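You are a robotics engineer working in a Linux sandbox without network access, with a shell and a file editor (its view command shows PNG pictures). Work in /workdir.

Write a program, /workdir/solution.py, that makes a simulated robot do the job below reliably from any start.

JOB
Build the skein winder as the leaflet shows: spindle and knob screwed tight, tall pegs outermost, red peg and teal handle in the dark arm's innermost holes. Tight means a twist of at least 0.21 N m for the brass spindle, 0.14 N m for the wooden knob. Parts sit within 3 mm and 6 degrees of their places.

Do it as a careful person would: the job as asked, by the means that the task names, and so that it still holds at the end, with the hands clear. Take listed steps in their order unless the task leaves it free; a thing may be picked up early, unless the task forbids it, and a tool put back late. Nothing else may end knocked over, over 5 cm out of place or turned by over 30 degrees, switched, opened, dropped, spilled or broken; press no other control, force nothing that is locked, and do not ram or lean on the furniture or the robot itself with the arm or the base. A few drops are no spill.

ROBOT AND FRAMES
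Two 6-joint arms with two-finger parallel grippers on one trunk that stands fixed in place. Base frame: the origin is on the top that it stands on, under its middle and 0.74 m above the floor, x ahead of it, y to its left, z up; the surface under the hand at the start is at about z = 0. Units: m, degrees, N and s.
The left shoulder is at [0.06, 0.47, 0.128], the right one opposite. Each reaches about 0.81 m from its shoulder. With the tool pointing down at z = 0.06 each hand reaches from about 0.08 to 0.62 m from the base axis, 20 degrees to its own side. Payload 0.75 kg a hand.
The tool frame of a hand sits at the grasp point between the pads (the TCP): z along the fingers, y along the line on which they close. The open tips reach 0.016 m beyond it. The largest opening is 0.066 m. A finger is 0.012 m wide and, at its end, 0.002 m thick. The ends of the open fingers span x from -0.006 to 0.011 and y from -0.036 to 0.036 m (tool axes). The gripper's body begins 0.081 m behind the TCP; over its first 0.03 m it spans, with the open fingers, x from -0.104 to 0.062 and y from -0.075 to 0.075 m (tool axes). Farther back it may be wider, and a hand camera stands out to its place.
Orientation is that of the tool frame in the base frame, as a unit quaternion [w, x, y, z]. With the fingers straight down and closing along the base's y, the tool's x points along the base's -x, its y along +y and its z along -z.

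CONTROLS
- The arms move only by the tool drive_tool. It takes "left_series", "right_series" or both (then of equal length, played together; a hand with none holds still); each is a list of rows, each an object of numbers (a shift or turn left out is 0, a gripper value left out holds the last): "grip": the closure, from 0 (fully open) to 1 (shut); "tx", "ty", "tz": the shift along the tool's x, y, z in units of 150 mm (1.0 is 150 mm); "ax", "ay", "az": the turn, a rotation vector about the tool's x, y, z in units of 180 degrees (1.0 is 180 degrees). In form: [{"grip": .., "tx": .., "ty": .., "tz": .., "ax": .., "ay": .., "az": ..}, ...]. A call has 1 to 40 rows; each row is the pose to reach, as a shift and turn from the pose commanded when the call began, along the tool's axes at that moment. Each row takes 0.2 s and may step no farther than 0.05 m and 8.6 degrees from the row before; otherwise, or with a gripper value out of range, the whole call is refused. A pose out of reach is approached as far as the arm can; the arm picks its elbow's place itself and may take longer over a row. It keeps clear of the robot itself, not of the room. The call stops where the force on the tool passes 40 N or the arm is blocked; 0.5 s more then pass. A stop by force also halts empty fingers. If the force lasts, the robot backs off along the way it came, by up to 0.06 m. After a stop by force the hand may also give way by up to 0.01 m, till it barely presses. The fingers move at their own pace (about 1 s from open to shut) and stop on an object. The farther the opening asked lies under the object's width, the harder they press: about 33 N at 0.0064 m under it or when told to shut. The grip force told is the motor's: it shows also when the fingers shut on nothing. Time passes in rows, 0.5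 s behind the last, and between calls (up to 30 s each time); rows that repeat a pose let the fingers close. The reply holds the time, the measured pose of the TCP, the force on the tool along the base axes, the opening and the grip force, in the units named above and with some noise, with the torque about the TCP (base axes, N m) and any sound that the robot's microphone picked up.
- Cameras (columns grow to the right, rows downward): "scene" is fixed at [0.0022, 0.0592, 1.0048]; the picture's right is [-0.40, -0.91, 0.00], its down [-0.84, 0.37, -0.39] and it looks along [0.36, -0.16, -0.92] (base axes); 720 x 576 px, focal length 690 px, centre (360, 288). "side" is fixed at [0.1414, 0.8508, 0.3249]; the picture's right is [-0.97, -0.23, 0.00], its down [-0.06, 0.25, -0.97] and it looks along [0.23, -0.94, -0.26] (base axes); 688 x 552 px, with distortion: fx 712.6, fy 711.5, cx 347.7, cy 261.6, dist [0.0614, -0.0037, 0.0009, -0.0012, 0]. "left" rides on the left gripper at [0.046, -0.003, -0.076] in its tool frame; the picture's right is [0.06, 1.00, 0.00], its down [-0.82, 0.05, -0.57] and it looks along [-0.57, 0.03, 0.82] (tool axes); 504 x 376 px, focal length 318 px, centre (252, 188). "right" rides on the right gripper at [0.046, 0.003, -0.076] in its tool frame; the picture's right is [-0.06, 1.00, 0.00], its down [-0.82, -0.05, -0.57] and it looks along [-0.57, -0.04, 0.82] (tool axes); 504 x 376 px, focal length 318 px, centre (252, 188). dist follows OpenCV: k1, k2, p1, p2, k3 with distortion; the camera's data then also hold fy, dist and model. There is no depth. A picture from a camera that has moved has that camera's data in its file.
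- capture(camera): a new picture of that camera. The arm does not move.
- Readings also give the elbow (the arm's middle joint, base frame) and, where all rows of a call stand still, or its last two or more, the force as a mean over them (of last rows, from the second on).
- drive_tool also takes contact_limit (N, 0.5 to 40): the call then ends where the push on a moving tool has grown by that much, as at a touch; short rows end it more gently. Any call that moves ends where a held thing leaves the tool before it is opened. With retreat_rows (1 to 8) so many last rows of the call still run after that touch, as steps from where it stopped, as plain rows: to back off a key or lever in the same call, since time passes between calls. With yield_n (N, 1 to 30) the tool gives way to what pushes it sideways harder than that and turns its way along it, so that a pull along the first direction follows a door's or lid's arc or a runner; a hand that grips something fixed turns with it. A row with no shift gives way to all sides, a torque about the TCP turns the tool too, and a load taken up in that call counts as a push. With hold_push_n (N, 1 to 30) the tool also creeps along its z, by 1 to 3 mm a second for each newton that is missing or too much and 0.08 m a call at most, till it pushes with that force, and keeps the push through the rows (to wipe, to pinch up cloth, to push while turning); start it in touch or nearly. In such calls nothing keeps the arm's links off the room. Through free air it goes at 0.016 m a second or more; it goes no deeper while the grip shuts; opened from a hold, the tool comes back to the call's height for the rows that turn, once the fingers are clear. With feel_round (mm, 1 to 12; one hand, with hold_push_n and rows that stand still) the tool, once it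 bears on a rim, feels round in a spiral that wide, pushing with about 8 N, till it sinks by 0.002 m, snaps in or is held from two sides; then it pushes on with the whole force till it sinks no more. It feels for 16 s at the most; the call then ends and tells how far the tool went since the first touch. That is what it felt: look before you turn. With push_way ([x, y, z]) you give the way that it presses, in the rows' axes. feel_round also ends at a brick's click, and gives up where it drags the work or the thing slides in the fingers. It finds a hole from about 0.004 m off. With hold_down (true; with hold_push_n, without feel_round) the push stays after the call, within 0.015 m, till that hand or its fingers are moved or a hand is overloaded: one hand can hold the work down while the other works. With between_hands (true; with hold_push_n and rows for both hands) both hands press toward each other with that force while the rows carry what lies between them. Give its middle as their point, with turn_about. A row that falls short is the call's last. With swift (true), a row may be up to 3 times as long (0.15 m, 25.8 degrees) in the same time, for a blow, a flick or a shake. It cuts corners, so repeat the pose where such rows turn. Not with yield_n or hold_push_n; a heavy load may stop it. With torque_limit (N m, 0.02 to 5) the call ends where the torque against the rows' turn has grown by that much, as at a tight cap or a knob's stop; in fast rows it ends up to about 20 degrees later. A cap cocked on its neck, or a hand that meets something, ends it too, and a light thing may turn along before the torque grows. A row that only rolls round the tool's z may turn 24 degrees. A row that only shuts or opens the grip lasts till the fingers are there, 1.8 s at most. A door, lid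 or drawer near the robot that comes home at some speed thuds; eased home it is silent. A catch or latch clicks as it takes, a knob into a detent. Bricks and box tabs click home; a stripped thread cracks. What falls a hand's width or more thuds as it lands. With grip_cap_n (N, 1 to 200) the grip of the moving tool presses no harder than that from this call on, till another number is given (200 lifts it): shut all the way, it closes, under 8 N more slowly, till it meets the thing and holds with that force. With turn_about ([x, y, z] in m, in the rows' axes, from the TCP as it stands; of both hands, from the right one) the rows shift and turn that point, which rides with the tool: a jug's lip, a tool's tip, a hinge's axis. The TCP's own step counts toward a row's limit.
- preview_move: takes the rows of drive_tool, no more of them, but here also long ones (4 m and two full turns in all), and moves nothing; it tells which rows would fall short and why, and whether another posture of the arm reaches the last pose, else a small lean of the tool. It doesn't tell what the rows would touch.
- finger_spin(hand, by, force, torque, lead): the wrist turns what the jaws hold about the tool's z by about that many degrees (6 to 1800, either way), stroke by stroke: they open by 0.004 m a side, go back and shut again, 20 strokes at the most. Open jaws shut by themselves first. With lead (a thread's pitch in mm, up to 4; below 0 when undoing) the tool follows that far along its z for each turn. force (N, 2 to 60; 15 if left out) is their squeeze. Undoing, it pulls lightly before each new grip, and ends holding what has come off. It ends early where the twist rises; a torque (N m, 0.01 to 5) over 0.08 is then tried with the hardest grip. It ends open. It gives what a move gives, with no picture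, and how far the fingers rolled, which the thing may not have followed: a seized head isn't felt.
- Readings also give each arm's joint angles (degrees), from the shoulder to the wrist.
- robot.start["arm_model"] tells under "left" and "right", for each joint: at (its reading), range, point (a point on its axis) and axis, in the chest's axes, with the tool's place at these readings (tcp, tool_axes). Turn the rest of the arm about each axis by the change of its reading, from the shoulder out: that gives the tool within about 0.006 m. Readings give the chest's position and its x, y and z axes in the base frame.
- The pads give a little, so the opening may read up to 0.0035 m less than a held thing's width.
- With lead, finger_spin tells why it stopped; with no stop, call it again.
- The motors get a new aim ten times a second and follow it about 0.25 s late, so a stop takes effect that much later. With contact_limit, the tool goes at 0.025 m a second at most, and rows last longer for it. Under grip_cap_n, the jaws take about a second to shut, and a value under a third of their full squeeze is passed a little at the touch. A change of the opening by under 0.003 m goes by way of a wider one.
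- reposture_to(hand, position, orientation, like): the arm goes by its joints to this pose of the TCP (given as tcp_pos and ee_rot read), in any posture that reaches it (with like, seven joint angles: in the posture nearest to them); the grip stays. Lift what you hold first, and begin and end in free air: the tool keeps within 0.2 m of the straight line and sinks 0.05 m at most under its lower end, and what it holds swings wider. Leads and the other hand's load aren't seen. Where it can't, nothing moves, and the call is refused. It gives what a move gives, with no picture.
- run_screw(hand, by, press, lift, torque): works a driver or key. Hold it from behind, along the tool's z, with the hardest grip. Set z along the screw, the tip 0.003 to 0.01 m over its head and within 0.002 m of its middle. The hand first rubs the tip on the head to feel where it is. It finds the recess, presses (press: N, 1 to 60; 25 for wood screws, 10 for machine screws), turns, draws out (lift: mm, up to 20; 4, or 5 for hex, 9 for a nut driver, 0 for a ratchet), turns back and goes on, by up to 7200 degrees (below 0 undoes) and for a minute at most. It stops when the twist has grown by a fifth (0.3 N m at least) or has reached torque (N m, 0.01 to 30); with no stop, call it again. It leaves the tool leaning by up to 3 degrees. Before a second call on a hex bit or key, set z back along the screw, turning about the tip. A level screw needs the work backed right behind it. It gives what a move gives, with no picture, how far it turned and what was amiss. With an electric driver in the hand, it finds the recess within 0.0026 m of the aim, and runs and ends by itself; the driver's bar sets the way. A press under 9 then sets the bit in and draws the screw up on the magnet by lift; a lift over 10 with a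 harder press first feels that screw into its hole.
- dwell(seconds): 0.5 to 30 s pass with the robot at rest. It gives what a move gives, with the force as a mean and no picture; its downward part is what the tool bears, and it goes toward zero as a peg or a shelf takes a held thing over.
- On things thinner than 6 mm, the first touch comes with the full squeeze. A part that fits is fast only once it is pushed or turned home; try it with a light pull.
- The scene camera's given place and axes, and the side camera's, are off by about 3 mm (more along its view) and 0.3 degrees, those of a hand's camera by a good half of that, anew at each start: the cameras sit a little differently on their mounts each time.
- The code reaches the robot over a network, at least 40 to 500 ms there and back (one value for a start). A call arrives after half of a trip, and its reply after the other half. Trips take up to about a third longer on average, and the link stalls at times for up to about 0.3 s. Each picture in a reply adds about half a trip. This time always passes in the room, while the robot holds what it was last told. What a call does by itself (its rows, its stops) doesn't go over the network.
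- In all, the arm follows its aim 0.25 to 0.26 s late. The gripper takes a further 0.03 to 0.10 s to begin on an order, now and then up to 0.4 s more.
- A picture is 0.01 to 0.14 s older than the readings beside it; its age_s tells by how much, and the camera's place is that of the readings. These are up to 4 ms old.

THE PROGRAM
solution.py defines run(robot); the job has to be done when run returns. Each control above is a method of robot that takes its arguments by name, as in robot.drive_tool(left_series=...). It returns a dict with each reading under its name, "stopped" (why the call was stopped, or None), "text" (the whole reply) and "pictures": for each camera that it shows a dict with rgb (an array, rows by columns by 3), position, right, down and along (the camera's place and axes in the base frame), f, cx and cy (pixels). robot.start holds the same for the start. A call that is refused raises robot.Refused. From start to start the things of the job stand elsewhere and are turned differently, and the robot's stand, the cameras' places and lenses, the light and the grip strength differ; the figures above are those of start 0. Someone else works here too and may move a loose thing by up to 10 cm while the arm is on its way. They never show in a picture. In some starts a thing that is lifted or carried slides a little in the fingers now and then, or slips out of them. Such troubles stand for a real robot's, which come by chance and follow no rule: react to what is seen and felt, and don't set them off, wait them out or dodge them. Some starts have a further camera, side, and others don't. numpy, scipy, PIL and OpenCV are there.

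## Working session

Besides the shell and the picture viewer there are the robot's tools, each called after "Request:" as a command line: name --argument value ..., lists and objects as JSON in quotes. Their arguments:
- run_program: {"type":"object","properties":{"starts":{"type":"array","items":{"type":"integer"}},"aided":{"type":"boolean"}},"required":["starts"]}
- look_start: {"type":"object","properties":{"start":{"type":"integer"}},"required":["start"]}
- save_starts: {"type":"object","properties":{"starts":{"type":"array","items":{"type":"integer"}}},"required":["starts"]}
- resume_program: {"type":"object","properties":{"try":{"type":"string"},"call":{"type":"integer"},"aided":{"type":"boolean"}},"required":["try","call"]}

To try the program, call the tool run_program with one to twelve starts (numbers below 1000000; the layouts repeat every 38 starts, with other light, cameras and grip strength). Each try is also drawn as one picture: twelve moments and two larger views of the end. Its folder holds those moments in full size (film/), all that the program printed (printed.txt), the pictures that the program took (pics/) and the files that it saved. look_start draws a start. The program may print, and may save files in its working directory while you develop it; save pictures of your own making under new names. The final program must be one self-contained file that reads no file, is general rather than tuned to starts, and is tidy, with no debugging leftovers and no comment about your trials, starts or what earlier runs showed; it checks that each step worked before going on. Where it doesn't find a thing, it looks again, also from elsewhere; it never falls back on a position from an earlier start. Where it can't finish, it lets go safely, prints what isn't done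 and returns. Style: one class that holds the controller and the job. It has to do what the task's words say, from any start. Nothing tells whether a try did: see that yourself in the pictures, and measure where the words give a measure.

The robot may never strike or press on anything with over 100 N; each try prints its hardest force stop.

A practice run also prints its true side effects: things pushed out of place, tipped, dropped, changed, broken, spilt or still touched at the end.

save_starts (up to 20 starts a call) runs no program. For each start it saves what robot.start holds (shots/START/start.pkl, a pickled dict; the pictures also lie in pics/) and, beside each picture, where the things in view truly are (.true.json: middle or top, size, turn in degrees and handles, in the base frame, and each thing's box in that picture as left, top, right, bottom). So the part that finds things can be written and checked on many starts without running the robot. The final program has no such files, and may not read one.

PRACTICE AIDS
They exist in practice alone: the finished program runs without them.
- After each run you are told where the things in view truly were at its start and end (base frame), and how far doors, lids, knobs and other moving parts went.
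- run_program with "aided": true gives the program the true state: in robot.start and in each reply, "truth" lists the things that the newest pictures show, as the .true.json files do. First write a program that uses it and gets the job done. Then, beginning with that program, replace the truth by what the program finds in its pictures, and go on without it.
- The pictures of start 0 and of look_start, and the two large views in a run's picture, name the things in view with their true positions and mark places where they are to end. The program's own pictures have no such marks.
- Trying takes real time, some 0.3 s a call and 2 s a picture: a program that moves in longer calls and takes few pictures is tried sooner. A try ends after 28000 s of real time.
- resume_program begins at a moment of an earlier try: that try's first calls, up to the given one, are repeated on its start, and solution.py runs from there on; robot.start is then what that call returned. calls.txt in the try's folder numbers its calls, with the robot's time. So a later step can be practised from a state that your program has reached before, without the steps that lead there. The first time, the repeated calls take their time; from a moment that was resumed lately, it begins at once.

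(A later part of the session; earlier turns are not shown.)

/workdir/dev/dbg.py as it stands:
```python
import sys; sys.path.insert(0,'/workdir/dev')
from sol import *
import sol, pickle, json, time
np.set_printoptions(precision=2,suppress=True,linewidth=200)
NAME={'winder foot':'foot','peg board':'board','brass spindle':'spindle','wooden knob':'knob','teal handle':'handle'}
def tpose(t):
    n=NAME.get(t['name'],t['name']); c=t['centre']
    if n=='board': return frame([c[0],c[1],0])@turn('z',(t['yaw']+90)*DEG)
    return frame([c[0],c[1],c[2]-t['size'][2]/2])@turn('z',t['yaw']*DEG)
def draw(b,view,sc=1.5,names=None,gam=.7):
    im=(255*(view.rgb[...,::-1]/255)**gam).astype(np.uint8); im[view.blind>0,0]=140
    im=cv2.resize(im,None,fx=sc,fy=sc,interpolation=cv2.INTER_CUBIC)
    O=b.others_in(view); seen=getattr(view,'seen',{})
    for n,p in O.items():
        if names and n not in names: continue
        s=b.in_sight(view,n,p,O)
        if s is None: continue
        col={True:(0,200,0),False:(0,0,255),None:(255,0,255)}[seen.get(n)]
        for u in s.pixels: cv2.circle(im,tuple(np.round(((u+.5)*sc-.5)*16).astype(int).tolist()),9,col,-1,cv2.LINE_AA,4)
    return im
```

```bash
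cd /workdir; cat src/e_skill.py
```

```text
    # ------------------------------------------------------------ picking

    def stance(self, hand, tool, opening, points, load=None):
        """The cost of working at a tool pose and of rising from it, or None if that cannot be done."""
        leeway = 0.008 if self.arms[hand].holds else 0
        upright = tool[2, 2] < -0.45 and apply(tool, TIP_EDGE)[:, 2].min() > -leeway
        joints = self.reach(hand, tool) if upright else None
        if joints is None or self.reach(hand, shift(z=0.055 if load else 0.025) @ tool) is None:
            return None
        room = min(self.clearance(shift(z=up) @ tool, opening, points, load) for up in (0, 0.04))
        if room < 0.006 - leeway:
            return None
        return (3 * max(0, 1 - room / 0.035) ** 2 + 0.25 * abs(joints[5]) + 0.2 * abs(joints[3])
                + 2 * max(0, 0.6 - joints[4]) + 4 * max(0, 1 - joints[2]) + 0.5 * (1 + tool[2, 2]))

    def best_spin(self, hand, name, pose, hold, points, opening, carried):
        """Of the turns that leave a part looking the same, the one that suits the arm best, with its cost."""
        spins = np.arange(0, 360, 15) * DEG
        if name in BARS or name in WASHERS and self.nodes[name].parent == "board" and not carried:
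            spins = np.add.outer((0, np.pi), (0,) if name in BARS else np.arange(-30, 31, 15) * DEG).ravel()
        elif abs(pose[2, 2]) < 0.7:
            spins = heading(pose[2]) - heading(hold[:3, 1]) + np.array([-1, 1]) * np.pi / 2
        load = (SHAPES[name], inv(hold)) if carried else None
        costs = [self.stance(hand, pose @ turn("z", spin) @ hold, opening, points, load) for spin in spins]
        return min(((cost, spin) for cost, spin in zip(costs, spins) if cost is not None), default=(np.inf, 0))

    def spin_for(self, hand, step):
        """The best turn of the held part at its place, with its cost."""
        name, points = step.part, self.obstacles(hand, self.bed_of(step))
        return self.best_spin(hand, name, self.pose(step.on) @ step.place, inv(self.nodes[name].local), points,
                              2 * SHAPES[name].side + NARROW_GAP, True)

    def holder_of(self, name):
        return next((hand for hand in HANDS if self.nodes[name].parent == hand + " tool"), None)

    def plan_pick(self, step):
        """The hand, grasp (in the part's frame) and opening that suit both picking the part up and putting it in."""
        name, target = step.part, self.pose(step.on) @ step.place
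        if hand := self.holder_of(name):
            return SimpleNamespace(cost=self.spin_for(hand, step)[0], hand=hand, grasp=None)
        best, width, parent = SimpleNamespace(cost=np.inf), 2 * SHAPES[name].side, self.nodes[name].parent
        from_above = step.on and (name == "knob" or name == "spindle" and parent == step.on)
        for hand in HANDS:
            here = self.obstacles(hand, [name, *(self.bed_of(step) if parent in self.built else [])])
            there = self.obstacles(hand, [name, *self.bed_of(step)])
            holds = holds_on(name)[:1 if from_above else None]
            for gap, (cost, hold) in itertools.product((WIDE_GAP, NARROW_GAP), holds):
                cost += 1.5 * (gap == NARROW_GAP)
                if cost < best.cost:
                    pick, spin = self.best_spin(hand, name, self.pose(name), hold, here, width + gap, False)
                    cost += pick
                if cost < best.cost:
                    cost += self.best_spin(hand, name, target, hold, there, width + NARROW_GAP, True)[0]
                if cost < best.cost:
                    best = SimpleNamespace(cost=cost, hand=hand, grasp=turn("z", spin) @ hold, opening=width + gap)
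        return best

    def confirm(self, hand, name):
        """Makes sure by a picture that a part is where the plan has it."""
        view = self.look(hand)
        if not view.seen.get(name) and not self.track(view, name, 3):
            self.nodes[name].lost = True
            self.find(view, name)
            raise Setback(f"the {name} is not where it was")

    def close_in(self, hand, goal, stages):
        """Brings the open fingers toward a grasp, along the tool's axis."""
        for away in stages:
            self.line(hand, goal @ shift(z=-away), step=0.006)
            self.settle(hand, goal @ shift(z=-away), within=2 * MM, height=1.5 * MM + away / 4, tries=3)

    def close_on(self, hand, goal, stages):
        self.close_in(hand, goal, stages)
        self.trim(hand, shift(z=(self.tool(hand) - goal)[2, 3]) @ goal, [0, 0, 0.008])
        self.set_fingers(hand, 0)

    def grip(self, name, plan):
        hand, grasp = plan.hand, plan.grasp
        self.park(HANDS[hand == "left"])
        back = self.pose(name) @ grasp @ shift(z=-0.055)
        if self.reach(hand, back) is None:
            back = self.raised(hand, self.pose(name) @ grasp, 0.04)
        self.travel(hand, back)
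        self.confirm(hand, name)
        self.set_fingers(hand, plan.opening)
        self.close_in(hand, self.pose(name) @ grasp, (0.028,))
        self.confirm(hand, name)
        self.close_on(hand, self.pose(name) @ grasp, (0.012, 0))
        self.take_hold(hand, name, grasp)

    def take_hold(self, hand, name, grasp):
        """The shut fingers have centred the part and squared it to themselves."""
        arm = self.arms[hand]
        if not -0.0075 < arm.opening - 2 * SHAPES[name].side < 0.003:
            self.shake(name, 3)
            raise Setback(f"the fingers missed the {name}")
        arm.holds, arm.held_width = name, arm.opening
        self.attach(name, hand + " tool")
        node = self.nodes[name]
        across = node.local[:3, :3] @ grasp[:3, 1]
        node.local = screw(np.r_[0, 0, 0, np.cross(across, [0, 1, 0])]) @ node.local
        node.local = shift(y=-apply(node.local, grasp[:3, 3])[1]) @ node.local
        self.loosen(name, self.tool(hand), spread((0.4, 0.15, 0.5), (0.4, 0.6, 0.3)), keep=(1, 0, 1, 0, 1, 0))

    def lift(self, hand, height):
        """Raises the hand, straight up as far as the arm allows."""
        start = self.tool(hand)
        poses = [self.raised(hand, start, rise) for rise in np.linspace(0, height, int(height / 0.008) + 2)[1:]]
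        self.follow(hand, [self.joints_for(hand, pose) for pose in poses], step=0.01, rest=1)

    # ------------------------------------------------------------ placing

    def goal_for(self, step, lift=0.0, aside=(0, 0)):
        """The tool pose that puts the held part so far above its place."""
        return self.pose(step.on) @ shift(*aside, lift) @ step.place @ step.spin @ inv(self.nodes[step.part].local)

    def height_of(self, step):
        return (self.pose(step.part) - self.pose(step.on) @ step.place)[2, 3]

    def carry(self, hand, step):
        """Brings the held part over its place, turned as suits the arm."""
        cost, spin = self.spin_for(hand, step)
        if np.isinf(cost):
            raise Setback(f"there is no room for the {step.part}")
        step.spin = turn("z", spin)
        self.travel(hand, self.goal_for(step, step.gate + 0.03))

    def bed_of(self, step):
        """The parts that the hand may come close to in this step."""
        return [name for name in self.built if name not in PEGS and step.on]

    def sink(self, hand, step, force, spot, lowest):
        """Lowers the held part to a height or until it bears with this force; keeps it on aim while it is free."""
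        arm = self.arms[hand]
        for count in range(30):
            height = self.height_of(step)
            if count == 0 or height > step.gate + 0.002 and abs(arm.push) < TOUCH and step.on:
                self.trim(hand, self.goal_for(step, min(height, step.gate), spot), self.nodes[step.part].local[:3, 3])
            if arm.push > force and count or self.height_of(step) < lowest + MM:
                return
            if height > step.gate - 0.003 or arm.push > TOUCH or step.part in PEGS:
                self.dip(hand, 0.002 if abs(arm.push) < TOUCH else 0.003)
            else:
                self.line(hand, shift(z=-0.004) @ self.tool(hand), step=0.002, kick=0)

    def sits(self, step, height):
        """Whether the part is upright at its place and at most so far above it."""
        pose, place = self.pose(step.part), self.pose(step.on) @ step.place
        aside = np.hypot(*(pose - place)[:2, 3])
        return (self.height_of(step) < height and aside < (1.5 if step.part == "knob" else 3.5) * MM
                and pose[:3, 2] @ place[:3, 2] > np.cos(9 * DEG))

    def hover(self, hand, step):
        """Holds the part just over its place, by pictures of both."""
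        if self.height_of(step) < step.gate + 0.005:
            self.bear(hand, SLACK)
            self.lift(hand, step.gate + 0.018 - self.height_of(step))
        if not self.sight_joint(hand, step) and step.on:
            raise Setback("the winder is not where it was")
        self.line(hand, self.goal_for(step, step.gate + 0.008), step=0.004)
        self.sight_joint(hand, step)
        self.step_note("hover", hand, step)

    def seat(self, hand, step):
        """Lowers the held part into its place; where it bears on a rim, tries again and then the spots around."""
        for attempt, spot in enumerate(SEARCH):
            if self.height_of(step) > step.gate - 0.004 or attempt % 5 == 0:
                self.hover(hand, step)
            self.sink(hand, step, min(5 + attempt, 10), spot, -0.006)
            self.step_note("sunk", hand, step)
            if step.on is None:
                return
            self.bear(hand, 1.5)
            self.sight_joint(hand, step)
            self.step_note("seen", hand, step)
            if self.sits(step, step.snug + 0.6 * MM * attempt * (step.part in WASHERS)):
                return
        raise Setback(f"the {step.part} does not go in")

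    def plug(self, hand, step):
        """Lowers a peg to where the arm is level: the arm tips at a touch, and springs back if it is pressed."""
        for attempt, spot in enumerate(SEARCH):
            if attempt % 2 == 0:
                self.hover(hand, step)
            level = (self.pose("spindle") @ shift(z=0.046) - self.pose(step.on) @ step.place)[2, 3]
            self.sink(hand, step, TOUCH + 1, spot, level + self.stop_at)
            self.step_note("sunk", hand, step)
            self.sight_joint(hand, step)
            self.step_note("seen", hand, step)
            if self.sits(step, step.snug):
                return
        raise Setback(f"the {step.part} does not go in")

    stop_at = 0.001

    def sight_joint(self, hand, step):
        """Takes a picture of the held part and of the work under it; tells whether the work was seen."""
        if step.on:
            self.shake(step.on, 1.5 if step.part in PEGS else 1)
        view = self.look(hand)
        if view.seen.get(step.part) is False and not any(self.track(view, step.part, bold) for bold in (4, 8, 16)):
            if step.on and self.height_of(step) > step.gate + 0.015:
                raise Setback(f"the {step.part} has slipped in the fingers")
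        return any(view.seen.get(name) or self.track(view, name, 4) for name in self.built[::-1] if name in BARS)

    def step_note(self, *a):
        pass

    def let_go(self, hand, step):
        """Takes the weight off the held part and opens the fingers as far as there is room."""
        name, width = step.part, 2 * SHAPES[step.part].side
        if name not in PEGS or step.on is None:
            self.bear(hand, SLACK)
        tool, points = self.tool(hand), self.obstacles(hand, self.bed_of(step))
        gap = next((gap for gap in (0.03, WIDE_GAP) if self.clearance(tool, width + gap, points) > 0.012), NARROW_GAP)
        self.attach(name, step.on)
        self.arms[hand].holds = None
        self.set_fingers(hand, width + gap)

    def release(self, hand, step):
        """Leaves the held part at its place and checks by a picture how it sits."""
        name = step.part
        self.let_go(hand, step)
        if step.on:
            sunk = self.height_of(step) if name in TIGHT else 0
            tilt = 4 if name in WASHERS or name in PEGS else 1
            self.add(name, step.on, shift(z=sunk) @ step.place @ step.spin, spread((0.5, 0.5, 2), (tilt, tilt, 0.5)))
        else:
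            place = self.pose(name) @ inv(step.place @ step.spin)
            self.add(name, None, shift(*place[:2, 3]) @ turn("z", heading(place[:3, 0])) @ step.place @ step.spin,
                     np.zeros(6))
        self.shake(name)
        top = apply(self.pose(name), SHAPES[name].cloud)[:, 2].max()
        if self.tool(hand)[2, 2] > -0.9:
            self.line(hand, self.tool(hand) @ shift(z=-0.025), step=0.008)
        self.lift(hand, max(top + 0.012 - self.lowest(hand, self.tool(hand)), 0.035))
        self.confirm(hand, name)
        self.step_note("released", hand, step)
        if step.on and not self.sits(step, step.play):
            raise Setback(f"the {name} does not sit as it should")

    # ------------------------------------------------------------ screwing

    def roll(self, hand, angle, step, rest=0, **options):
        """Turns the last joint alone; tells whether it got through."""
        count = int(abs(angle) / (150 * DEG)) + 1
        shares = np.pad(np.linspace(0, angle / count, int(abs(angle) / count / step) + 2)[1:], (0, rest), "edge")
        for _ in range(count):
            reply = self.robot.drive_tool(**{hand + "_series": [{"az": share / np.pi} for share in shares]}, **options)
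            self.digest(hand, reply, self.arms[hand].aim @ turn("z", angle / count))
            if self.halted:
                return False
        return True

    def regrip(self, hand, step):
        """Lets go of a part that stands in its thread, winds the wrist back and grips the part again."""
        name, arm = step.part, self.arms[hand]
        self.let_go(hand, step)
        self.add(name, step.on, step.place @ shift(z=self.height_of(step)), spread((0.3, 0.3, 1), 0.3))
        self.line(hand, shift(z=0.012) @ self.tool(hand))
        self.roll(hand, -ROLL_SPAN - arm.joints[5], 22 * DEG)
        self.shake(step.on)
        self.look(hand)
        grasp = frame(self.pose(name)[:3, 3]) @ turn("z", heading(-self.tool(hand)[:3, 0])) @ holds_on(name)[0][1]
        self.close_on(hand, grasp, (0,))
        arm.holds = name
        self.attach(name, hand + " tool")
        self.step_note("regripped", hand, step)

    def screw_home(self, hand, step):
        """Runs the held part down its thread, stroke by stroke, and tightens it; tells whether it got tight."""
        arm = self.arms[hand]
        for _ in range(14):
            self.bear(hand, 5)
            stopped = not self.roll(hand, ROLL_SPAN - arm.joints[5], 8 * DEG, torque_limit=0.1)
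            self.regrip(hand, step)
            if stopped:
                if self.tighten(hand, TIGHT[step.part] + 0.11):
                    return True
                self.regrip(hand, step)
        return False

    def tighten(self, hand, twist):
        """Turns on in small steps, bearing down so that the foot cannot turn along, until the twist is reached."""
        felt, lags = [0], []
        for count in range(25):
            if count % 5 == 0:
                self.bear(hand, 18 + 0.4 * count)
            self.roll(hand, 4 * DEG, 2 * DEG, rest=4)
            felt.append(self.reply[hand + "_ft_torque"][2])
            lags.append("%.2f/%.1f" % (felt[-1], (arm_joints(inv(frame(SHOULDER[hand])) @ self.arms[hand].aim)[5] - self.arms[hand].joints[5]) / DEG))
            if min(felt[-2:]) > twist:
                break
        self.step_note("tight %s" % " ".join(lags), hand, None)
        self.roll(hand, -twist_of(inv(self.arms[hand].reading) @ self.arms[hand].aim)[5], 2 * DEG)
        return min(felt[-2:]) > twist
```

```bash
cd /workdir; cat src/f_job.py; cat dev/sm; cat dev/tj.py
```

```text
    # ------------------------------------------------------------ the job

    def start_job(self):
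        self.steps, self.built, self.clutter = leaflet_steps(), [], np.zeros((0, 3))
        self.fixtures = np.vstack([column(0, 0, 0.025, 0.5), column(0, 0, 0.045, 0.05)]
                                  + [column(*SHOULDER[hand][:2], *size) for hand in HANDS
                                     for size in ((0.06, 0.16), (0.119, 0.085))])

    def survey(self, *needed):
        """Looks over the table; for what the scene camera does not show, the hands' cameras search too."""
        for hand in HANDS:
            self.park(hand)
        view = self.look("scene")
        if self.built:
            self.find_winder(view)
        for name, seen in view.seen.items():
            if seen is False and self.nodes[name].parent is None and name not in self.built:
                self.find(view, name)
        self.find_all(view)
        self.map_clutter(view)
        for peg in [name for name in self.built if name in PEGS and not view.seen.get(name)]:
            close = self.look_closely(peg)
            if close and not close.seen.get(peg) and self.track(close, peg, 2) is False:
                self.nodes[peg].lost = True
                self.built.remove(peg)
        for hand, side in zip(HANDS, (1, -1)):
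            for x, y in itertools.product((0.15, 0.33, 0.5), (0.05, 0.3)):
                if not all(map(self.known, needed)):
                    self.park(HANDS[hand == "left"])
                    view = self.view_from(hand, np.array([x, side * y, 0]), 0.28)
                    self.find_all(view or self.look("scene"))
        for hand in HANDS:
            self.park(hand)
        for name in needed:
            if not self.known(name):
                raise Setback(f"the {name} is nowhere to be seen")

    def calibrate(self):
        """Looks at the parts in several postures, which reveals the errors of the arms and their cameras."""
        for hand, names in (("left", ("pale arm", "cross foot", "foot", "cross foot", "pale arm")),
                            ("right", ("board", "foot", "board", "foot", "board"))):
            views = ((0.3, 0, 10), (0.22, 80, 0), (0.2, 0, 35), (0.2, -80, 15), (0.17, 0, 0))
            for name, (distance, swivel, lean) in zip(names, views):
                self.view_from(hand, self.pose(name)[:3, 3], distance, swivel * DEG, lean * DEG)
            self.park(hand)

    @staticmethod
    def crowding(sites, yaw, boxes, clouds):
        """How much level boxes (half lengths), centred at each of the sites, would crowd the things with these points."""
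        total = 0
        for name, cloud in clouds.items():
            cloud = cloud[cloud[:, 2] < 0.16]
            cloud = cloud[np.unique(np.round(cloud[:, :2] / 0.008) @ [1, 1000], return_index=True)[1]]
            local = np.abs((cloud[:, :2] - sites[:, None]) @ turn("z", yaw)[:2, :2])
            room = np.min([np.linalg.norm(np.maximum(local - box, 0), axis=2).min(1) for box in boxes], 0)
            moving = 0.02 if name in (*BARS, "knob") else 0.05 if name in SMALL_PARTS else 0.3
            total += np.maximum(0.03 - room, 0) ** 2 / 0.03 + moving * (room < 0.006)
        return total

    def clouds(self, names):
        clouds = {name: apply(self.pose(name), SHAPES[name].cloud) for name in names if self.known(name)}
        return {**clouds, "room": np.vstack([self.fixtures, self.clutter])}

    def arm_crowding(self, sites, yaw):
        """How much the winder's arms would crowd what is still about when they go on."""
        return self.crowding(sites, yaw, [(0.16, 0.025), (0.025, 0.16)], self.clouds(("leaflet", "knob", *PEGS)))

    def choose_site(self):
        """Where to build: clear of other things and within easy reach of both arms."""
        sites = grid((0.17, -0.14), (0.42, 0.14), 0.01)
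        left, right = (np.linalg.norm(sites - SHOULDER[hand][:2], axis=1) for hand in HANDS)
        strain = 0.05 * np.maximum(right - 0.47, 0) + 0.1 * np.maximum(left - 0.55, 0)
        sites, strain = (values[(right < 0.54) & (left < 0.62)] for values in (sites, strain))
        yaws, feet = np.arange(0, 180, 10) * DEG, [(0.11, 0.018), (0.018, 0.11)]
        strain += np.min([self.arm_crowding(sites, yaw) for yaw in yaws[:9]], 0)
        others = self.clouds(SHAPES.keys() - {"foot", "cross foot"})
        fingers = corners((-45, -25, 25, 45), (-30, 30), (0,))
        second = {"cross foot": apply(self.pose("cross foot"), np.vstack([SHAPES["cross foot"].cloud, fingers]))}
        costs = np.array([strain + self.crowding(sites, yaw, feet, others) + self.crowding(sites, yaw, feet[:1], second)
                          for yaw in yaws])
        yaw, site = np.unravel_index(costs.argmin(), costs.shape)
        return shift(*sites[site]) @ turn("z", yaws[yaw])

    def choose_heading(self):
        """The pose of the pale arm on the spindle: over the foot, unless another heading leaves more room."""
        foot, spindle = self.pose("foot"), self.pose("spindle")
        yaw = min(np.arange(-90, 90, 10) * DEG, key=lambda yaw: 0.002 * abs(np.sin(2 * yaw)) + 1e-4 * abs(yaw)
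                  + self.arm_crowding(foot[None, :2, 3], heading(foot[:3, 0]) + yaw)[0])
        return shift(z=0.041) @ turn("z", heading(foot[:3, 0]) - heading(spindle[:3, 0]) + yaw)

    def look_closely(self, name):
        point = apply(self.pose(name), SHAPES[name].core.mean(0))
        hand = min(HANDS, key=lambda side: np.linalg.norm(point - SHOULDER[side]) + bool(self.arms[side].holds))
        self.park(HANDS[hand == "left"])
        return self.view_from(hand, point, 0.16, lean=15 * DEG)

    def examine(self, name):
        """Takes a close look at a small part to tell which way up it rests."""
        if name not in BARS and self.nodes[name].parent is None and (view := self.look_closely(name)):
            self.find(view, name)

    def resting_step(self, step):
        """A move to a free spot on the table from which the part is easier to put in, or nearer the right way up."""
        name, node = step.part, self.nodes[step.part]
        points, spots = self.obstacles(HANDS[0], [name]), grid((0.14, -0.36), (0.44, 0.36), 0.02)
        if name != "foot":
            site = (self.pose("foot") if self.built else self.steps[0].place)[:2, 3]
            points = np.vstack([points, *(column(*site, radius, 0.01) for radius in (0.03, 0.06, 0.09, 0.12))])
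        room = np.array([np.linalg.norm(points[:, :2] - spot, axis=1).min() for spot in spots])
        chosen = []
        for spot in spots[np.argsort(0.15 * np.abs(spots[:, 1]) - room)]:
            if len(chosen) < 5 and all(np.linalg.norm(spot - other) > 0.09 for other in chosen):
                chosen.append(spot)
        steady = name in BARS or name in WASHERS or name == "knob" and self.pose(name)[2, 2] > -0.7
        rest = SHAPES[name].rests[0 if steady else -1]

        def effort(move):
            apart = distance_to(SHAPES[name].box, apply(inv(move.place), points * [1, 1, 0] + [0, 0, 0.01]))
            cost = self.plan_pick(move).cost + 100 * max(0.03 - apart, 0) if apart > 0.005 else np.inf
            kept = node.parent, node.local
            if np.isfinite(cost):
                node.parent, node.local = None, move.place
                stand_up = fitting(name, None, shift(*move.place[:2, 3]))
                cost += min(self.plan_pick(stand_up if name == "knob" and not steady else step).cost, 30)
                node.parent, node.local = kept
            return cost

        yaws = np.arange(0, 360, 360 if steady and name not in BARS else 45) * DEG
        moves = [fitting(name, None, shift(*spot) @ turn("z", yaw) @ rest) for spot in chosen for yaw in yaws]
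        best = min(moves, key=effort)
        if np.isinf(effort(best)):
            return min((fitting(name, None, shift(*spot)) for spot in chosen), key=effort)
        return best

    def take(self, step, plan):
        """Picks the part up as planned, unless it is in the hand already, and puts it where the step has it."""
        if np.isinf(plan.cost):
            raise Setback(f"the {step.part} cannot be picked up")
        self.plan_note(step.part, plan, any(step is s for s in self.steps))
        if plan.grasp is not None:
            self.grip(step.part, plan)
            self.lift(plan.hand, max(0.035, step.gate + 0.01))
            self.look(plan.hand)
        self.carry(plan.hand, step)
        (self.plug if step.part in PEGS and step.on else self.seat)(plan.hand, step)

    def set_aside(self, step):
        move = self.resting_step(step)
        plan = self.plan_pick(move)
        self.take(move, plan)
        self.release(plan.hand, move)

    def make_room(self, step):
        """Sets aside the loose parts that lie where this part is to go."""
        place = inv(self.pose(step.on) @ step.place)
        for other in self.steps[len(self.built) + 1:]:
            if self.known(other.part) and self.nodes[other.part].parent is None and not self.holder_of(step.part):
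                pose = place @ self.pose(other.part)
                near = step.part == "foot" and other.part in PEGS and pose[2, 2] < 0.7 and np.hypot(*pose[:2, 3]) < 0.19
                if near or distance_to(SHAPES[step.part].box, apply(pose, SHAPES[other.part].cloud)) < 0.004:
                    self.examine(other.part)
                    self.set_aside(other)

    def prepare(self, step):
        """A plan for picking the part up; where there is none, the part is first laid down anew."""
        for _ in range(3):
            self.examine(step.part)
            plan = self.plan_pick(step)
            if np.isfinite(plan.cost):
                return plan
            self.set_aside(step)
        return self.plan_pick(step)

    def plan_note(self, *a):
        pass

    def screw_in(self, step):
        """Sets the part into its thread, unless it is there already, and screws it tight from above."""
        name = step.part
        if self.nodes[name].parent != step.on:
            plan = self.prepare(step)
            self.take(step, plan)
            if self.tool(plan.hand)[2, 2] > -0.99:
                self.release(plan.hand, step)
        if not self.holder_of(name):
            plan = self.plan_pick(step)
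            if np.isinf(plan.cost):
                raise Setback(f"the {name} cannot be gripped from above")
            self.grip(name, plan)
        hand = self.holder_of(name)
        tight = self.screw_home(hand, step)
        self.release(hand, step)
        if not tight or self.height_of(step) > 0.003:
            raise Setback(f"the {name} is not screwed home")

    def install(self, step):
        name = step.part
        if name in ("foot", "pale arm"):
            step.place = self.choose_site() if name == "foot" else self.choose_heading()
        if name in BARS:
            self.make_room(step)
        if name in TIGHT:
            self.screw_in(step)
        else:
            plan = self.prepare(step)
            self.take(step, plan)
            self.release(plan.hand, step)
        if step.on:
            self.add(name, step.on, step.place @ step.spin, spread(0.3, 2 if name in PEGS else 0.3))
        self.built.append(name)

    def recover(self, step, attempt):
        """Gets the hands clear after a setback and looks where things are now; then tries another grip."""
        for hand, arm in self.arms.items():
            if not arm.holds and arm.opening < 0.04:
                self.set_fingers(hand, min(arm.opening + 0.02, FULL_OPENING))
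            if self.lowest(hand, self.tool(hand)) < 0.12:
                self.lift(hand, 0.04)
        self.survey(step.part)
        for other in self.steps:
            if self.known(other.part) and self.holder_of(other.part) and (other is not step or attempt > 1):
                self.set_aside(other)

    def persist(self, action, step=None):
        """Does something, and after a setback recovers and does it again."""
        for attempt in range(6):
            try:
                if attempt and step:
                    self.recover(step, attempt)
                return action()
            except Setback as setback:
                self.step_note(f"SETBACK {setback}", "left", None)
                trouble = setback
        raise trouble

    def build(self):
        self.persist(lambda: self.survey(*SHAPES.keys() - {"leaflet"}))
        self.persist(self.calibrate)
        for _ in range(4):
            for step in self.steps:
                if step.part not in self.built:
                    self.persist(lambda: self.install(step), step)
            self.persist(self.survey)
            if len(self.built) == len(self.steps):
                return
        raise Setback("pegs keep coming out")


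def run(robot):
    WinderBuilder(robot).build()
#!/bin/bash
# sm RUNGLOB [from] [to]: log without looks
for d in /workdir/runs/$1*/; do echo "== $d"; grep -v -E ' settle|LOOK' $d/log.txt | awk -v f=${2:-0} -v t=${3:-99999} '$1>=f && $1<=t' | sed -E 's/ +/ /g; s/ \. / /; s/hover/H/; s/sunk/S/; s/seen/L/; s/regripped/R/; s/; the commanded.*//; s/stopped in row//' | cut -c1-${W:-150} | awk '/PART|EXC/{printf "\n"} {printf "%s | ", $0} END{print ""}'; done
# tj.py RUN from to : jitter of arms and pegs per call
import re,sys,ast
import numpy as np
run,a,b=sys.argv[1],int(sys.argv[2]),int(sys.argv[3])
calls={int(m[1]):(m[2],m[3],m[4]) for m in re.finditer(r'^(\d+) (\w+) (\{.*?\}) :: (.*?)(?=^\d+ \w+ \{|\Z)',open(f'/workdir/runs/{run}/calls.log').read(),re.S|re.M)}
S={}
for l in open(f'/workdir/runs/{run}/truth.log'):
    n=int(l.split()[0])
    for m in re.finditer(r'([a-z][a-z ]+):(\[.*?\])',l): S[m[1]]=ast.literal_eval(m[2])
    if a<=n<=b and 'pale arm' in S:
        c=np.array(S['pale arm'][0][:2]); k,args,body=calls[n]
        t=re.search(r't: ([\d.]+)',body); w=re.search(r'right_gripper_width: ([\d.]+)',body)
        P=[p for nm in ('tall peg','red peg','teal handle') for p in S.get(nm,[]) if np.hypot(*(np.array(p[:2])-c))<.19e3 and p[2]!=57]
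        print(n,k[:3],t and t[1] or '',w and '%.0f'%(float(w[1])*1000) or '','y%.0f t%.0f/%.0f'%(S['pale arm'][0][3],S['pale arm'][0][4],S['dark arm'][0][4]),' '.join('%d:%.0f,%.0f'%p[2:] for p in P))
```

```bash
cd /workdir; ls runs | grep 035; dev/sm 035_start1 0 99999 | cut -c1-1500 | tail -12
```

```text
035_start1
035_start19
035_start2
035_start5
035_start7
928 PART tall peg 3 r 12 z61 g16 c1.1  | 948 H 1.0 0.4 z18.7 r0 -0 0 P0 | 970 S 0.2 1.3 z0.8 r3 0 -0 P-0 | 971 L -0.1 0.6 z0.7 r3 0 0 P-0 | 974 released 0.4 -0.5 z2.3 r-1 -1 0 P-7 | 976 CALM 1 0 | 976 DONE tall peg 3 t=1438 | 
976 PART tall peg 4 r 36 z59 g16 c2.2  | 991 SETBACK the winder is not where it was  | 
995 PART tall peg 4 r held c0.2  | 999 SETBACK the winder is not where it was  | 
1003 PART tall peg 4 r held c0.5 REST | 1009 H 2.7 -0.9 z14.1 r-0 0 0 P1 | 1022 S -0.5 -0.8 z0.1 r1 0 -1 P9 | 1030 released -0.2 -1.2 z0.0 r0 0 -1 P-7 | 
1034 PART tall peg 4 l 12 z61 g16 c0.5  | 1054 H 0.3 -0.7 z19.4 r-0 0 0 P-2 | 1074 S -2.1 1.4 z1.3 r1 2 -0 P-2 | 1075 L -0.6 0.5 z0.5 r1 2 -1 P-2 | 1078 released 0.0 0.4 z1.3 r1 -0 0 P-9 | 1080 CALM 1 0 | 1080 DONE tall peg 4 t=1604 | 
1085 PART red peg r -72 z46 g16 c4.7 REST | 1107 H -11.5 1.3 z-0.7 r-0 1 -0 P0 | 1115 S 1.5 -0.7 z0.7 r0 -1 -1 P10 | 1121 released 0.1 -0.6 z0.7 r0 0 -0 P-7 | 
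1124 PART red peg r -60 z48 g16 c5.1  | 1143 H -0.5 -1.8 z20.3 r-0 1 0 P-0 | 1162 S -1.9 0.6 z2.6 r1 2 0 P-1 | 1163 L -0.8 0.9 z2.4 r0 2 -0 P-1 | 1167 released -0.1 0.1 z-1.1 r-0 1 -0 P-8 | 1169 CALM 1 0 | 1169 DONE red peg t=1736 | 
1172 PART handle r 24 z56 g16 c2.3  | 1193 H 1.0 -0.3 z18.0 r-0 0 0 P1 | 1211 S -1.0 -1.6 z1.8 r-1 2 0 P1 | 1212 L -0.7 -0.7 z3.8 r-1 -0 1 P1 | 1215 released -0.3 -0.5 z0.5 r-0 -0 -0 P-7 | 1217 CALM 1 0 | 1217 DONE handle t=1807 | 1220 BUILT | 
1220 PART tall peg 4 l 0 z61 g16 c0.2  | 1235 H 0.0 -0.2 z20.2 r0 -0 -0 P-1 | 1249 S 0.3 0.6 z1.9 r1 1 0 P-2 | 1250 L -0.4 0.4 z1.3 r1 1 1 P-2 | 1253 released 0.1 0.2 z3.0 r0 -1 -0 P-7 | 1255 CALM 1 0 | 1255 DONE tall peg 4 t=1867 | 
1255 PART tall peg 4 l 0 z61 g16 c0.2  | 1270 H 2.3 1.6 z21.1 r-0 -0 0 P-0 | 1291 S 0.4 0.4 z1.6 r1 1 0 P-1 | 1292 L -0.3 0.9 z0.6 r2 1 -0 P-1 | 1295 released 0.1 0.4 z3.1 r0 -1 -0 P-9 | 1297 CALM 1 0 | 1297 DONE tall peg 4 t=1918 | 
1297 PART red peg l 0 z49 g16 c0.5  | 1317 H 1.2 -0.3 z22.9 r-0 0 -0 P0 | 1336 S 0.2 0.7 z0.7 r-1 -1 -0 P-2 | 1337 L 0.2 0.4 z0.8 r-0 -1 -0 P-2 | 1340 released 0.1 0.1 z0.1 r1 -0 -0 P-7 | 1342 CALM 1 0 | 1342 DONE red peg t=1975 | 
1342 PART handle l 0 z57 g16 c0.6  | 1356 H 1.5 -1.0 z16.2 r2 1 0 P-0 | 1367 S 1.1 2.8 z6.5 r4 1 0 P5 | 1368 L 0.9 2.2 z9.6 r5 -2 -0 P5 | 1375 S 0.8 -0.1 z3.2 r5 -3 1 P-1 | 1376 L 0.7 0.1 z0.6 r3 -0 0 P-1 | 1379 released 0.6 0.2 z1.9 r2 -1 -0 P-7 | 1390 MSG heard: thud | 1403 CALM 23 89 | 1403 DONE handle t=2026 | 
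```

```bash
cd /workdir; for s in 5 7 19; do grep -n -E "BUILT|SETBACK|CALM|PART|EXC" runs/035_start$s/log.txt | cut -d: -f2- | sed -E 's/ +/ /g' | cut -c1-90 | awk '{printf "%s | ", $0} END{print "\n"}'; done
```

```text
30 PART foot r 0 z18 g16 c1.3  | 67 PART cross foot r 0 z19 g16 c0.9  | 117 PART spindle r 0 z40 g16 c0.2  | 298 PART first washer r 0 z15 g16 c1.1  | 340 PART pale arm l 0 z18 g16 c0.7  | 387 PART dark arm l 15 z21 g16 c2.7  | 476 PART second washer r 0 z15 g16 c1.1  | 591 PART knob r 24 z19 g16 c5.1 REST | 640 PART knob l 0 z18 g16 c1.1  | 859 PART tall peg 1 r 0 z100 g16 c0.4  | 903 . CALM 1 0 | 903 PART tall peg 2 r 24 z60 g16 c1.3  | 952 . CALM 1 0 | 952 PART tall peg 3 r 0 z100 g16 c0.5  | 1011 . CALM 5 12 | 1011 PART tall peg 4 r 24 z60 g16 c1.0  | 1028 . SETBACK the winder is not where it was  | 1032 PART tall peg 4 r held c0.1  | 1073 . CALM 1 11 | 1077 PART red peg r 36 z48 g16 c4.0  | 1134 . CALM 1 11 | 1137 PART handle r 12 z57 g16 c0.5  | 1202 . CALM 22 89 | 1210 PART tall peg 2 l 12 z61 g16 c0.5  | 1214 . SETBACK the tall peg 2 is not where it was  | 1221 PART tall peg 2 l -48 z101 g16 c5.0  | 1271 . SETBACK the tall peg 2 is not where it was  | 1283 . SETBACK the tall peg 2 cannot be picked up  | 1290 PART tall peg 2 l -72 z97 g16 c5.4 REST | 1328 PART tall peg 2 l -48 z101 g16 c3.7  | 1332 . SETBACK the tall peg 2 is not where it was  | 1344 PART tall peg 2 r -60 z59 g16 c7.0  | 1350 . SETBACK the tall peg 2 is not where it was  | 1363 PART tall peg 2 r -60 z59 g16 c6.9  | 1369 . SETBACK the tall peg 2 is not where it was  | 1369 EXC Setback('the tall peg 2 is not where it was') confirm:1254 < grip:1277 < take:162 | 

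31 PART foot r 0 z18 g16 c-0.4  | 64 PART cross foot l 0 z19 g16 c1.1  | 110 PART spindle r -72 z34 g16 c4.2 REST | 156 PART spindle l 60 z36 g16 c4.8  | 325 PART first washer r 0 z15 g16 c1.1  | 380 PART pale arm l 0 z18 g16 c-0.1  | 443 PART dark arm l 0 z19 g16 c2.9  | 484 PART second washer r 0 z15 g16 c1.1  | 540 PART knob r 0 z18 g16 c0.1  | 720 PART tall peg 1 r 0 z100 g16 c0.4  | 776 . CALM 1 0 | 776 PART tall peg 2 r 24 z60 g16 c1.3  | 828 . CALM 1 0 | 828 PART tall peg 3 r 12 z61 g16 c1.0  | 890 . CALM 1 0 | 890 PART tall peg 4 r 0 z61 g16 c0.2  | 928 . CALM 1 0 | 930 PART red peg r 0 z49 g16 c0.9  | 969 . CALM 1 0 | 972 PART handle r 24 z56 g16 c1.9  | 1032 . CALM 11 89 | 1043 PART tall peg 4 r 0 z61 g16 c0.3  | 1046 . SETBACK the tall peg 4 is not where it was  | 1057 PART tall peg 4 r -60 z59 g16 c5.5  | 1083 . SETBACK the tall peg 4 is not where it was  | 1099 PART tall peg 4 r -48 z101 g16 c5.0  | 1143 . CALM 1 89 | 1153 PART tall peg 3 l -96 z51 g16 c4.6 REST | 1194 PART tall peg 3 l -48 z61 g16 c3.7  | 1214 . SETBACK the winder is not where it was  | 1227 PART tall peg 3 l held c0.5  | 1230 . SETBACK the winder is not where it was  | 1234 PART tall peg 3 l held c0.9 REST | 1258 PART tall peg 3 l -48 z61 g16 c3.4  | 1271 . SETBACK the winder is not where it was  | 1275 PART tall peg 3 l held c0.9 REST | 1297 PART tall peg 3 l -48 z61 g16 c3.4  | 1310 . SETBACK the winder is not where it was  | 1314 PART tall peg 3 l held c0.9 REST | 1334 PART tall peg 3 l -48 z61 g16 c3.4  | 1348 . SETBACK the winder is not where it was  | 1352 PART tall peg 3 l held c0.9 REST | 1373 PART tall peg 3 l -48 z61 g16 c3.4  | 1387 . SETBACK the winder is not where it was  | 1387 EXC Setback('the winder is not where it was') hover:1349 < plug:1374 < take:1632 < in | 

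33 PART foot l 0 z18 g16 c1.0  | 68 PART cross foot l 0 z19 g16 c1.2  | 70 . SETBACK the cross foot is not where it was  | 74 PART cross foot l 0 z19 g16 c0.8  | 224 PART spindle r 36 z38 g16 c4.8  | 420 PART first washer r 0 z15 g16 c1.0  | 459 PART pale arm l 0 z18 g16 c-0.3  | 516 PART dark arm l 0 z19 g16 c0.8  | 553 PART second washer r 0 z15 g16 c1.0  | 618 PART knob r 0 z18 g16 c0.7  | 803 PART tall peg 1 r 0 z61 g16 c0.6  | 848 . CALM 1 0 | 848 PART tall peg 2 r 24 z60 g16 c1.8  | 866 . SETBACK the winder is not where it was  | 870 PART tall peg 2 r held c0.4  | 928 . CALM 1 0 | 928 PART tall peg 3 r 12 z61 g16 c1.1  | 976 . CALM 1 0 | 976 PART tall peg 4 r 36 z59 g16 c2.2  | 991 . SETBACK the winder is not where it was  | 995 PART tall peg 4 r held c0.2  | 999 . SETBACK the winder is not where it was  | 1003 PART tall peg 4 r held c0.5 REST | 1034 PART tall peg 4 l 12 z61 g16 c0.5  | 1080 . CALM 1 0 | 1085 PART red peg r -72 z46 g16 c4.7 REST | 1124 PART red peg r -60 z48 g16 c5.1  | 1169 . CALM 1 0 | 1172 PART handle r 24 z56 g16 c2.3  | 1217 . CALM 1 0 | 1220 . BUILT | 1220 PART tall peg 4 l 0 z61 g16 c0.2  | 1255 . CALM 1 0 | 1255 PART tall peg 4 l 0 z61 g16 c0.2  | 1297 . CALM 1 0 | 1297 PART red peg l 0 z49 g16 c0.5  | 1342 . CALM 1 0 | 1342 PART handle l 0 z57 g16 c0.6  | 1403 . CALM 23 89 | 
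```

```bash
cd /workdir/dev; python3 tj.py 035_start5 1168 1202 | cut -c1-130; echo; python3 tj.py 035_start7 1008 1032| cut -c1-130
```

```text
1168 dri 1831.7 23 y-154 t0/0 103:42,11 99:84,0 100:-33,0 99:-90,0 74:-145,0 94:128,1
1169 dri 1832.8 23 y-154 t0/0 103:42,11 99:84,0 100:-33,0 99:-90,0 74:-145,0 94:128,0
1170 dri 1833.8 23 y-154 t0/0 103:42,11 100:84,0 99:-33,0 100:-90,0 74:-145,0 94:128,0
1171 dri 1834.8 23 y-154 t1/1 103:41,11 102:84,1 97:-33,1 100:-90,1 75:-145,1 92:128,0
1172 dri 1835.9 23 y-155 t1/2 103:41,11 105:84,2 95:-34,2 100:-91,1 76:-146,2 91:128,1
1173 dri 1836.9 23 y-155 t1/1 104:41,11 97:69,7 103:-38,2 99:-92,1 74:-154,1 87:128,1
1174 dri 1837.9 23 y-154 t1/1 100:59,1 99:62,7 102:12,6 100:-93,9 74:-153,7 85:128,1
1175 dri 1838.9 23 y-153 t2/3 99:89,3 104:-26,5 96:-92,7 102:-98,4 77:159,6 82:128,2
1176 cap   y-153 t1/2 101:125,4 103:-57,2 96:-109,5 99:-109,6 76:169,1 82:128,2
1177 dri 1842.1 54 y-149 t0/0 99:109,1 100:59,2 99:-87,0 100:-89,3 74:-178,1 83:127,1
1178 dri 1844.5 54 y-144 t0/0 100:100,6 100:-100,6 101:-38,7 100:46,2 74:133,1 84:134,4
1179 cap   y-143 t1/0 99:126,2 100:-114,5 100:-58,5 100:43,0 74:128,1 83:133,0
1180 dwe 1847.7 54 y-147 t0/1 101:141,8 100:-132,1 99:-156,3 99:-50,1 75:140,4 84:130,3
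1181 dwe 1849.5 54 y-141 t0/0 100:68,4 101:-130,4 99:122,1 100:-79,1 74:-152,4 83:147,1
1182 dwe 1851.3 54 y-150 t0/1 100:21,8 103:-73,5 98:176,1 102:-89,7 76:-59,3 83:136,2
1183 dwe 1853.1 54 y-147 t1/1 100:-9,3 102:-71,1 98:-146,3 100:-133,4 75:-150,3 84:133,2
1184 dwe 1854.8 54 y-140 t1/1 99:-70,1 102:26,6 99:-144,2 100:-111,2 75:-119,1 84:144,1
1185 dwe 1856.6 54 y-149 t1/1 99:11,4 101:-74,6 99:89,1 101:-85,3 75:-86,2 83:131,1
1186 dwe 1858.4 54 y-149 t0/0 99:1,2 100:-42,5 100:91,7 101:-72,9 74:-59,4 84:128,2
1187 dwe 1860.2 54 y-145 t1/1 15:-136,86 101:-15,4 99:94,3 99:27,6 76:-84,7 84:131,1
1188 dwe 1862.0 54 y-143 t1/2 8:33,89 101:-17,9 99:68,3 99:65,8 75:-88,3 84:126,3
1189 dwe 1863.7 54 y-144 t0/0 8:33,89 100:21,4 99:111,2 100:42,2 74:-83,3 83:109,1
1190 dwe 1865.5 54 y-139 t0/1 8:33,89 100:-5,1 100:170,4 101:11,8 75:-92,1 83:114,1
1191 dwe 1867.3 54 y-140 t0/1 8:33,89 101:-51,10 100:109,2 100:11,8 75:-110,7 84:109,1
1192 dwe 1869.0 54 y-140 t0/1 8:33,89 100:-76,2 100:78,2 100:1,4 75:-80,7 84:109,3
1193 dwe 1870.8 54 y-140 t1/0 8:33,89 99:-108,1 101:44,2 99:8,6 74:-57,1 84:111,2
1194 dwe 1872.6 54 y-142 t0/1 8:33,89 101:-138,1 98:12,2 99:-18,1 75:-91,6 83:115,0
1195 dwe 1874.3 54 y-143 t0/1 8:33,89 101:-94,4 99:1,4 99:10,1 75:-8,2 83:122,1
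1196 dwe 1876.1 54 y-145 t1/1 8:33,89 102:-175,1 98:15,2 98:20,2 76:-27,1 83:117,1
1197 dwe 1877.9 54 y-145 t0/1 8:33,89 100:-132,2 100:-34,2 99:9,0 75:-67,6 84:115,2
1198 dwe 1879.7 54 y-145 t0/0 8:33,89 100:-114,2 101:-12,8 99:14,1 74:-99,0 83:106,1
1199 dwe 1881.4 54 y-141 t1/1 8:33,89 101:-125,2 98:-30,2 100:110,7 75:-80,2 83:108,1
1200 dwe 1883.2 54 y-140 t1/1 8:33,89 102:-37,0 98:-116,5 98:85,2 75:-57,4 83:109,2
1201 dwe 1884.9 54 y-141 t0/0 8:33,89 99:-36,0 99:-125,0 99:85,0 74:-51,0 83:109,0

1008 dri 1611.1 23 y-148 t0/0 100:39,0 99:51,0 100:-73,0 99:-10,0 74:-159,0 94:43,0
1010 dri 1613.0 23 y-148 t0/0 100:39,0 99:51,0 100:-73,0 99:-10,0 74:-159,0 94:43,0
1011 dri 1613.9 23 y-147 t1/2 99:40,1 105:51,2 94:-73,2 100:-9,1 76:-158,2 91:44,0
1012 dri 1614.8 23 y-147 t1/3 99:40,1 106:51,3 93:-73,3 100:-9,1 77:-158,3 90:44,0
1013 dri 1615.8 23 y-147 t0/0 99:40,0 100:51,0 99:-72,0 100:-9,0 74:-158,0 89:44,0
1014 dri 1616.8 23 y-147 t0/1 99:40,0 101:51,1 98:-73,1 100:-9,0 75:-159,1 85:43,1
1015 dri 1617.8 23 y-147 t0/0 99:40,0 100:51,0 99:-73,0 100:-9,0 74:-159,0 85:43,1
1016 dri 1618.7 23 y-147 t1/1 99:40,1 103:50,1 96:-74,1 100:-9,1 75:-159,1 82:43,1
1017 cap   y-147 t1/2 99:40,1 104:50,2 95:-74,2 100:-9,1 76:-159,2 82:43,1
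1018 dri 1621.3 54 y-146 t1/2 100:-1,2 99:12,3 101:-49,3 100:-15,6 75:152,6 85:48,2
1019 dri 1623.7 54 y-143 t0/1 100:39,2 100:63,0 99:-6,3 99:24,0 75:159,1 83:70,1
1020 cap   y-143 t0/0 100:41,6 99:49,4 101:-5,4 100:31,3 75:152,7 84:73,2
1021 dwe 1626.7 54 y-153 t0/0 99:-10,1 100:47,1 99:56,4 101:115,7 75:-139,4 83:44,1
1022 dwe 1628.5 54 y-147 t0/0 99:-2,1 100:91,6 100:-4,5 100:-144,3 74:-155,2 84:41,3
1023 dwe 1630.2 54 y-153 t0/0 100:-43,0 100:154,1 100:-15,3 99:133,1 74:-154,1 84:33,2
1024 dwe 1631.9 54 y-152 t0/1 101:-46,6 101:147,2 99:-35,4 99:-167,6 75:-157,5 83:40,0
1025 dwe 1633.7 54 y-153 t0/1 99:-59,1 101:77,2 99:-1,0 101:-152,7 75:163,2 84:52,1
1026 dwe 1635.4 54 y-148 t1/0 99:-81,2 100:103,4 100:2,2 101:-123,4 74:126,3 84:58,1
1027 dwe 1637.2 54 y-146 t1/1 98:-74,6 100:170,5 99:39,36 102:-152,1 74:159,4 84:62,1
1028 dwe 1638.9 54 y-146 t0/0 100:-88,5 99:168,1 8:-53,89 100:-175,6 74:-146,2 83:68,1
1029 dwe 1640.7 54 y-142 t0/1 100:-96,2 99:-98,0 8:-53,89 99:-136,6 74:-130,2 84:78,1
1030 dwe 1642.4 54 y-133 t2/1 100:-72,4 97:-140,1 8:-53,89 102:-149,3 74:-93,4 85:113,5
1031 dwe 1644.1 54 y-140 t0/0 100:-48,0 99:-169,0 8:-53,89 99:-160,0 74:-125,0 84:111,0
```

```bash
cd /workdir; cat dev/harness.py | head -150
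```

```text
from dbg import *
import os, traceback
class Proxy:
    def __init__(s,r,n=0): s._r=r; s.start=r.start; s.Refused=r.Refused; s.n=n; s.truth={}; s.f=open('calls.log','w'); s.last=None
    def __getattr__(s,k):
        def f(**kw):
            s.n+=1; r=getattr(s._r,k)(**kw); s.last=r
            T=r.get('truth') or []
            if T:
                cur={}
                for t in T: cur.setdefault(t['name'],[]).append((*np.round(np.array(t['centre'])*1000).astype(int).tolist(),t.get('yaw'),t.get('tilt')))
                ch={n:v for n,v in cur.items() if s.truth.get(n)!=v}; s.truth.update(cur)
                if ch:
                    with open('truth.log','a') as f: print(s.n,' '.join(f'{n}:{v}' for n,v in ch.items()),file=f)
            m=[l for l in r.get('text','').split('\n') if l.startswith('heard') or 'leant' in l]
            if m:
                with open('log.txt','a') as f: print(s.n,'MSG',*m,file=f)
            a={x:(len(v) if x.endswith('series') else v) for x,v in kw.items()}
            s.f.write(f"{s.n} {k} {a} :: {r.get('text','')[:1500] if k!='capture' else ''}\n"); s.f.flush()
            return r
        return f
class Dev(WinderBuilder):
    def log(s,*a):
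        with open('log.txt','a') as f: print(s.robot.n,*a,file=f)
    def noted(s,view,name,fit):
        if not hasattr(view,'fits'): view.fits={}
        if fit is not None and name in s.nodes and not s.nodes[name].lost: fit.sur=s.surprise(view.camera,name,fit)
        view.fits[name]=fit
    def look(s,camera):
        before={n:s.pose(n) for n in s.parts()}; t0=s.pose(camera if camera=='scene' else camera+' tool')
        v=super().look(camera); d=(s.pose(camera if camera=='scene' else camera+' tool')-t0)[:3,3]/MM
        s.log('LOOK',camera,d.round(1),' '.join(f"{n[:2]+n[-1]}{'' if v.seen.get(n) else '!' if v.seen.get(n) is False else '?'}:{f.score:.2f}/{getattr(f,'sur',0):.0f}/c{f.colour*10:.0f}" for n,f in getattr(v,'fits',{}).items() if f))
        cv2.imwrite(f'o_{s.robot.n:04d}_{camera}.jpg',draw(s,v,1 if camera=='scene' else 1.5))
        return v
    def settle(s,hand,goal,point=(0,0,0),within=.5*MM,height=1.5*MM,tries=10):
        n=s.robot.n; r=super().settle(hand,goal,point,within,height,tries); t=s.tool(hand)
        if within<2*MM: s.log(' settle',hand[0],s.robot.n-n,r,((apply(t,point)-apply(goal,point))/MM).round(1),(twist_of(inv(goal)@t)[3:]/DEG).round(1))
        return r
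    def drive(s,hand,aims,**k):
        r=super().drive(hand,aims,**k)
        if not r: s.log('STOP',s.halted)
        return r
    def save(s,tag):
        d={k:v for k,v in s.__dict__.items() if k!='robot' and not callable(v)}; d['reply']={k:v for k,v in s.reply.items() if k!='pictures'}
        pickle.dump((s.robot.n,d),open(f'state_{tag}.pkl','wb'))
    @classmethod
    def load(c,robot,f):
        n,d=pickle.load(open(f,'rb')); s=c.__new__(c); s.__dict__.update(d); s.robot=Proxy(robot,n); return s
    def state(s,hand,tag=''):
        r=s.reply; n=s.arms[hand].holds
        s.log(tag,'F',r[hand+'_ft_force'],'T',r[hand+'_ft_torque'],'w',r[hand+'_gripper_width'],r[hand+'_finger_force'],'lag',((s.arms[hand].aim-s.arms[hand].reading)[:3,3]/MM).round(1),r['stopped'] or '')
    def off(s,name,parent,place,tag=''):
        t=twist_of(s.offset_of(name,parent,place)); s.log(tag,name,'off',(t[:3]/MM).round(1),(t[3:]/DEG).round(1)); return t
    def text(s,tag=''):
        s.log(tag,' | '.join(l for l in s.reply['text'].split('\n') if not l.startswith(('left_','right_','chest','t:'))))
    def call(s,hand,fn,/,**k):
        s.digest(hand,getattr(s.robot,fn)(**k)); s.text(fn); s.state(hand)
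    def step_note(s,tag,hand,step):
        r=s.reply; txt=''
        if step is not None:
            t=twist_of(inv(s.pose(step.on)@step.place@step.spin)@s.pose(step.part)); txt='%.1f %.1f z%.1f r%.0f %.0f %.0f'%(*t[:3]/MM,*t[3:]/DEG)
            if tag=='regripped': txt='z%.1f'%(t[2]/MM)
            txt+=' P%.0f'%s.arms[hand].push
        s.log('.',tag,txt)
    def plan_note(s,name,p,direct):
        g=p.grasp
        s.log('PART',name,p.hand[0],'held' if g is None else '%.0f z%.0f g%.0f'%(np.arccos(np.clip(-g[2,2],-1,1))/DEG*np.sign(-g[2,0]),g[2,3]/MM,(p.opening-2*SHAPES[name].side)/MM),'c%.1f'%p.cost,'' if direct else 'REST')
    def truth(s,*names):
        T={}
        for c in ('scene',):
            for i,t in enumerate(s.robot.capture(camera=c)['truth']): T[t['name'],i]=t
        s.log('TRUE',[(k[-5:],t['centre'],t['yaw'],t['tilt']) for (k,i),t in T.items() if NAME.get(k,k) in names])
    watch=False
    def calm_note(s):
        last=None; worst=0
        for k in range(25):
            r=s.robot.dwell(seconds=1.0); T=[(t['yaw'],t['tilt']) for t in r.get('truth',[]) if t['name']=='tall peg']
            if last==T: break
            last=T; worst=max([worst]+[t[1] for t in T])
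        s.log('. CALM',k,worst)
    def install(s,step):
        super().install(step)
        if step.part in PEGS and s.watch: s.calm_note()
        s.log('DONE',step.part,'t=%.0f'%s.reply['t']); s.save(step.part.replace(' ','_'))
def guarded(body):
    def run(robot):
        b=Dev(Proxy(robot))
        try: body(b)
        except Exception as e:
            b.log('EXC',repr(e),' < '.join(f'{f.name}:{f.lineno}' for f in traceback.extract_tb(e.__traceback__)[::-1][:4])); b.save('exc')
    return run
def offline(path):
    n,d=pickle.load(open(path,'rb')); s=Dev.__new__(Dev); s.__dict__.update(d); s.robot=SimpleNamespace(n=n); return s
```

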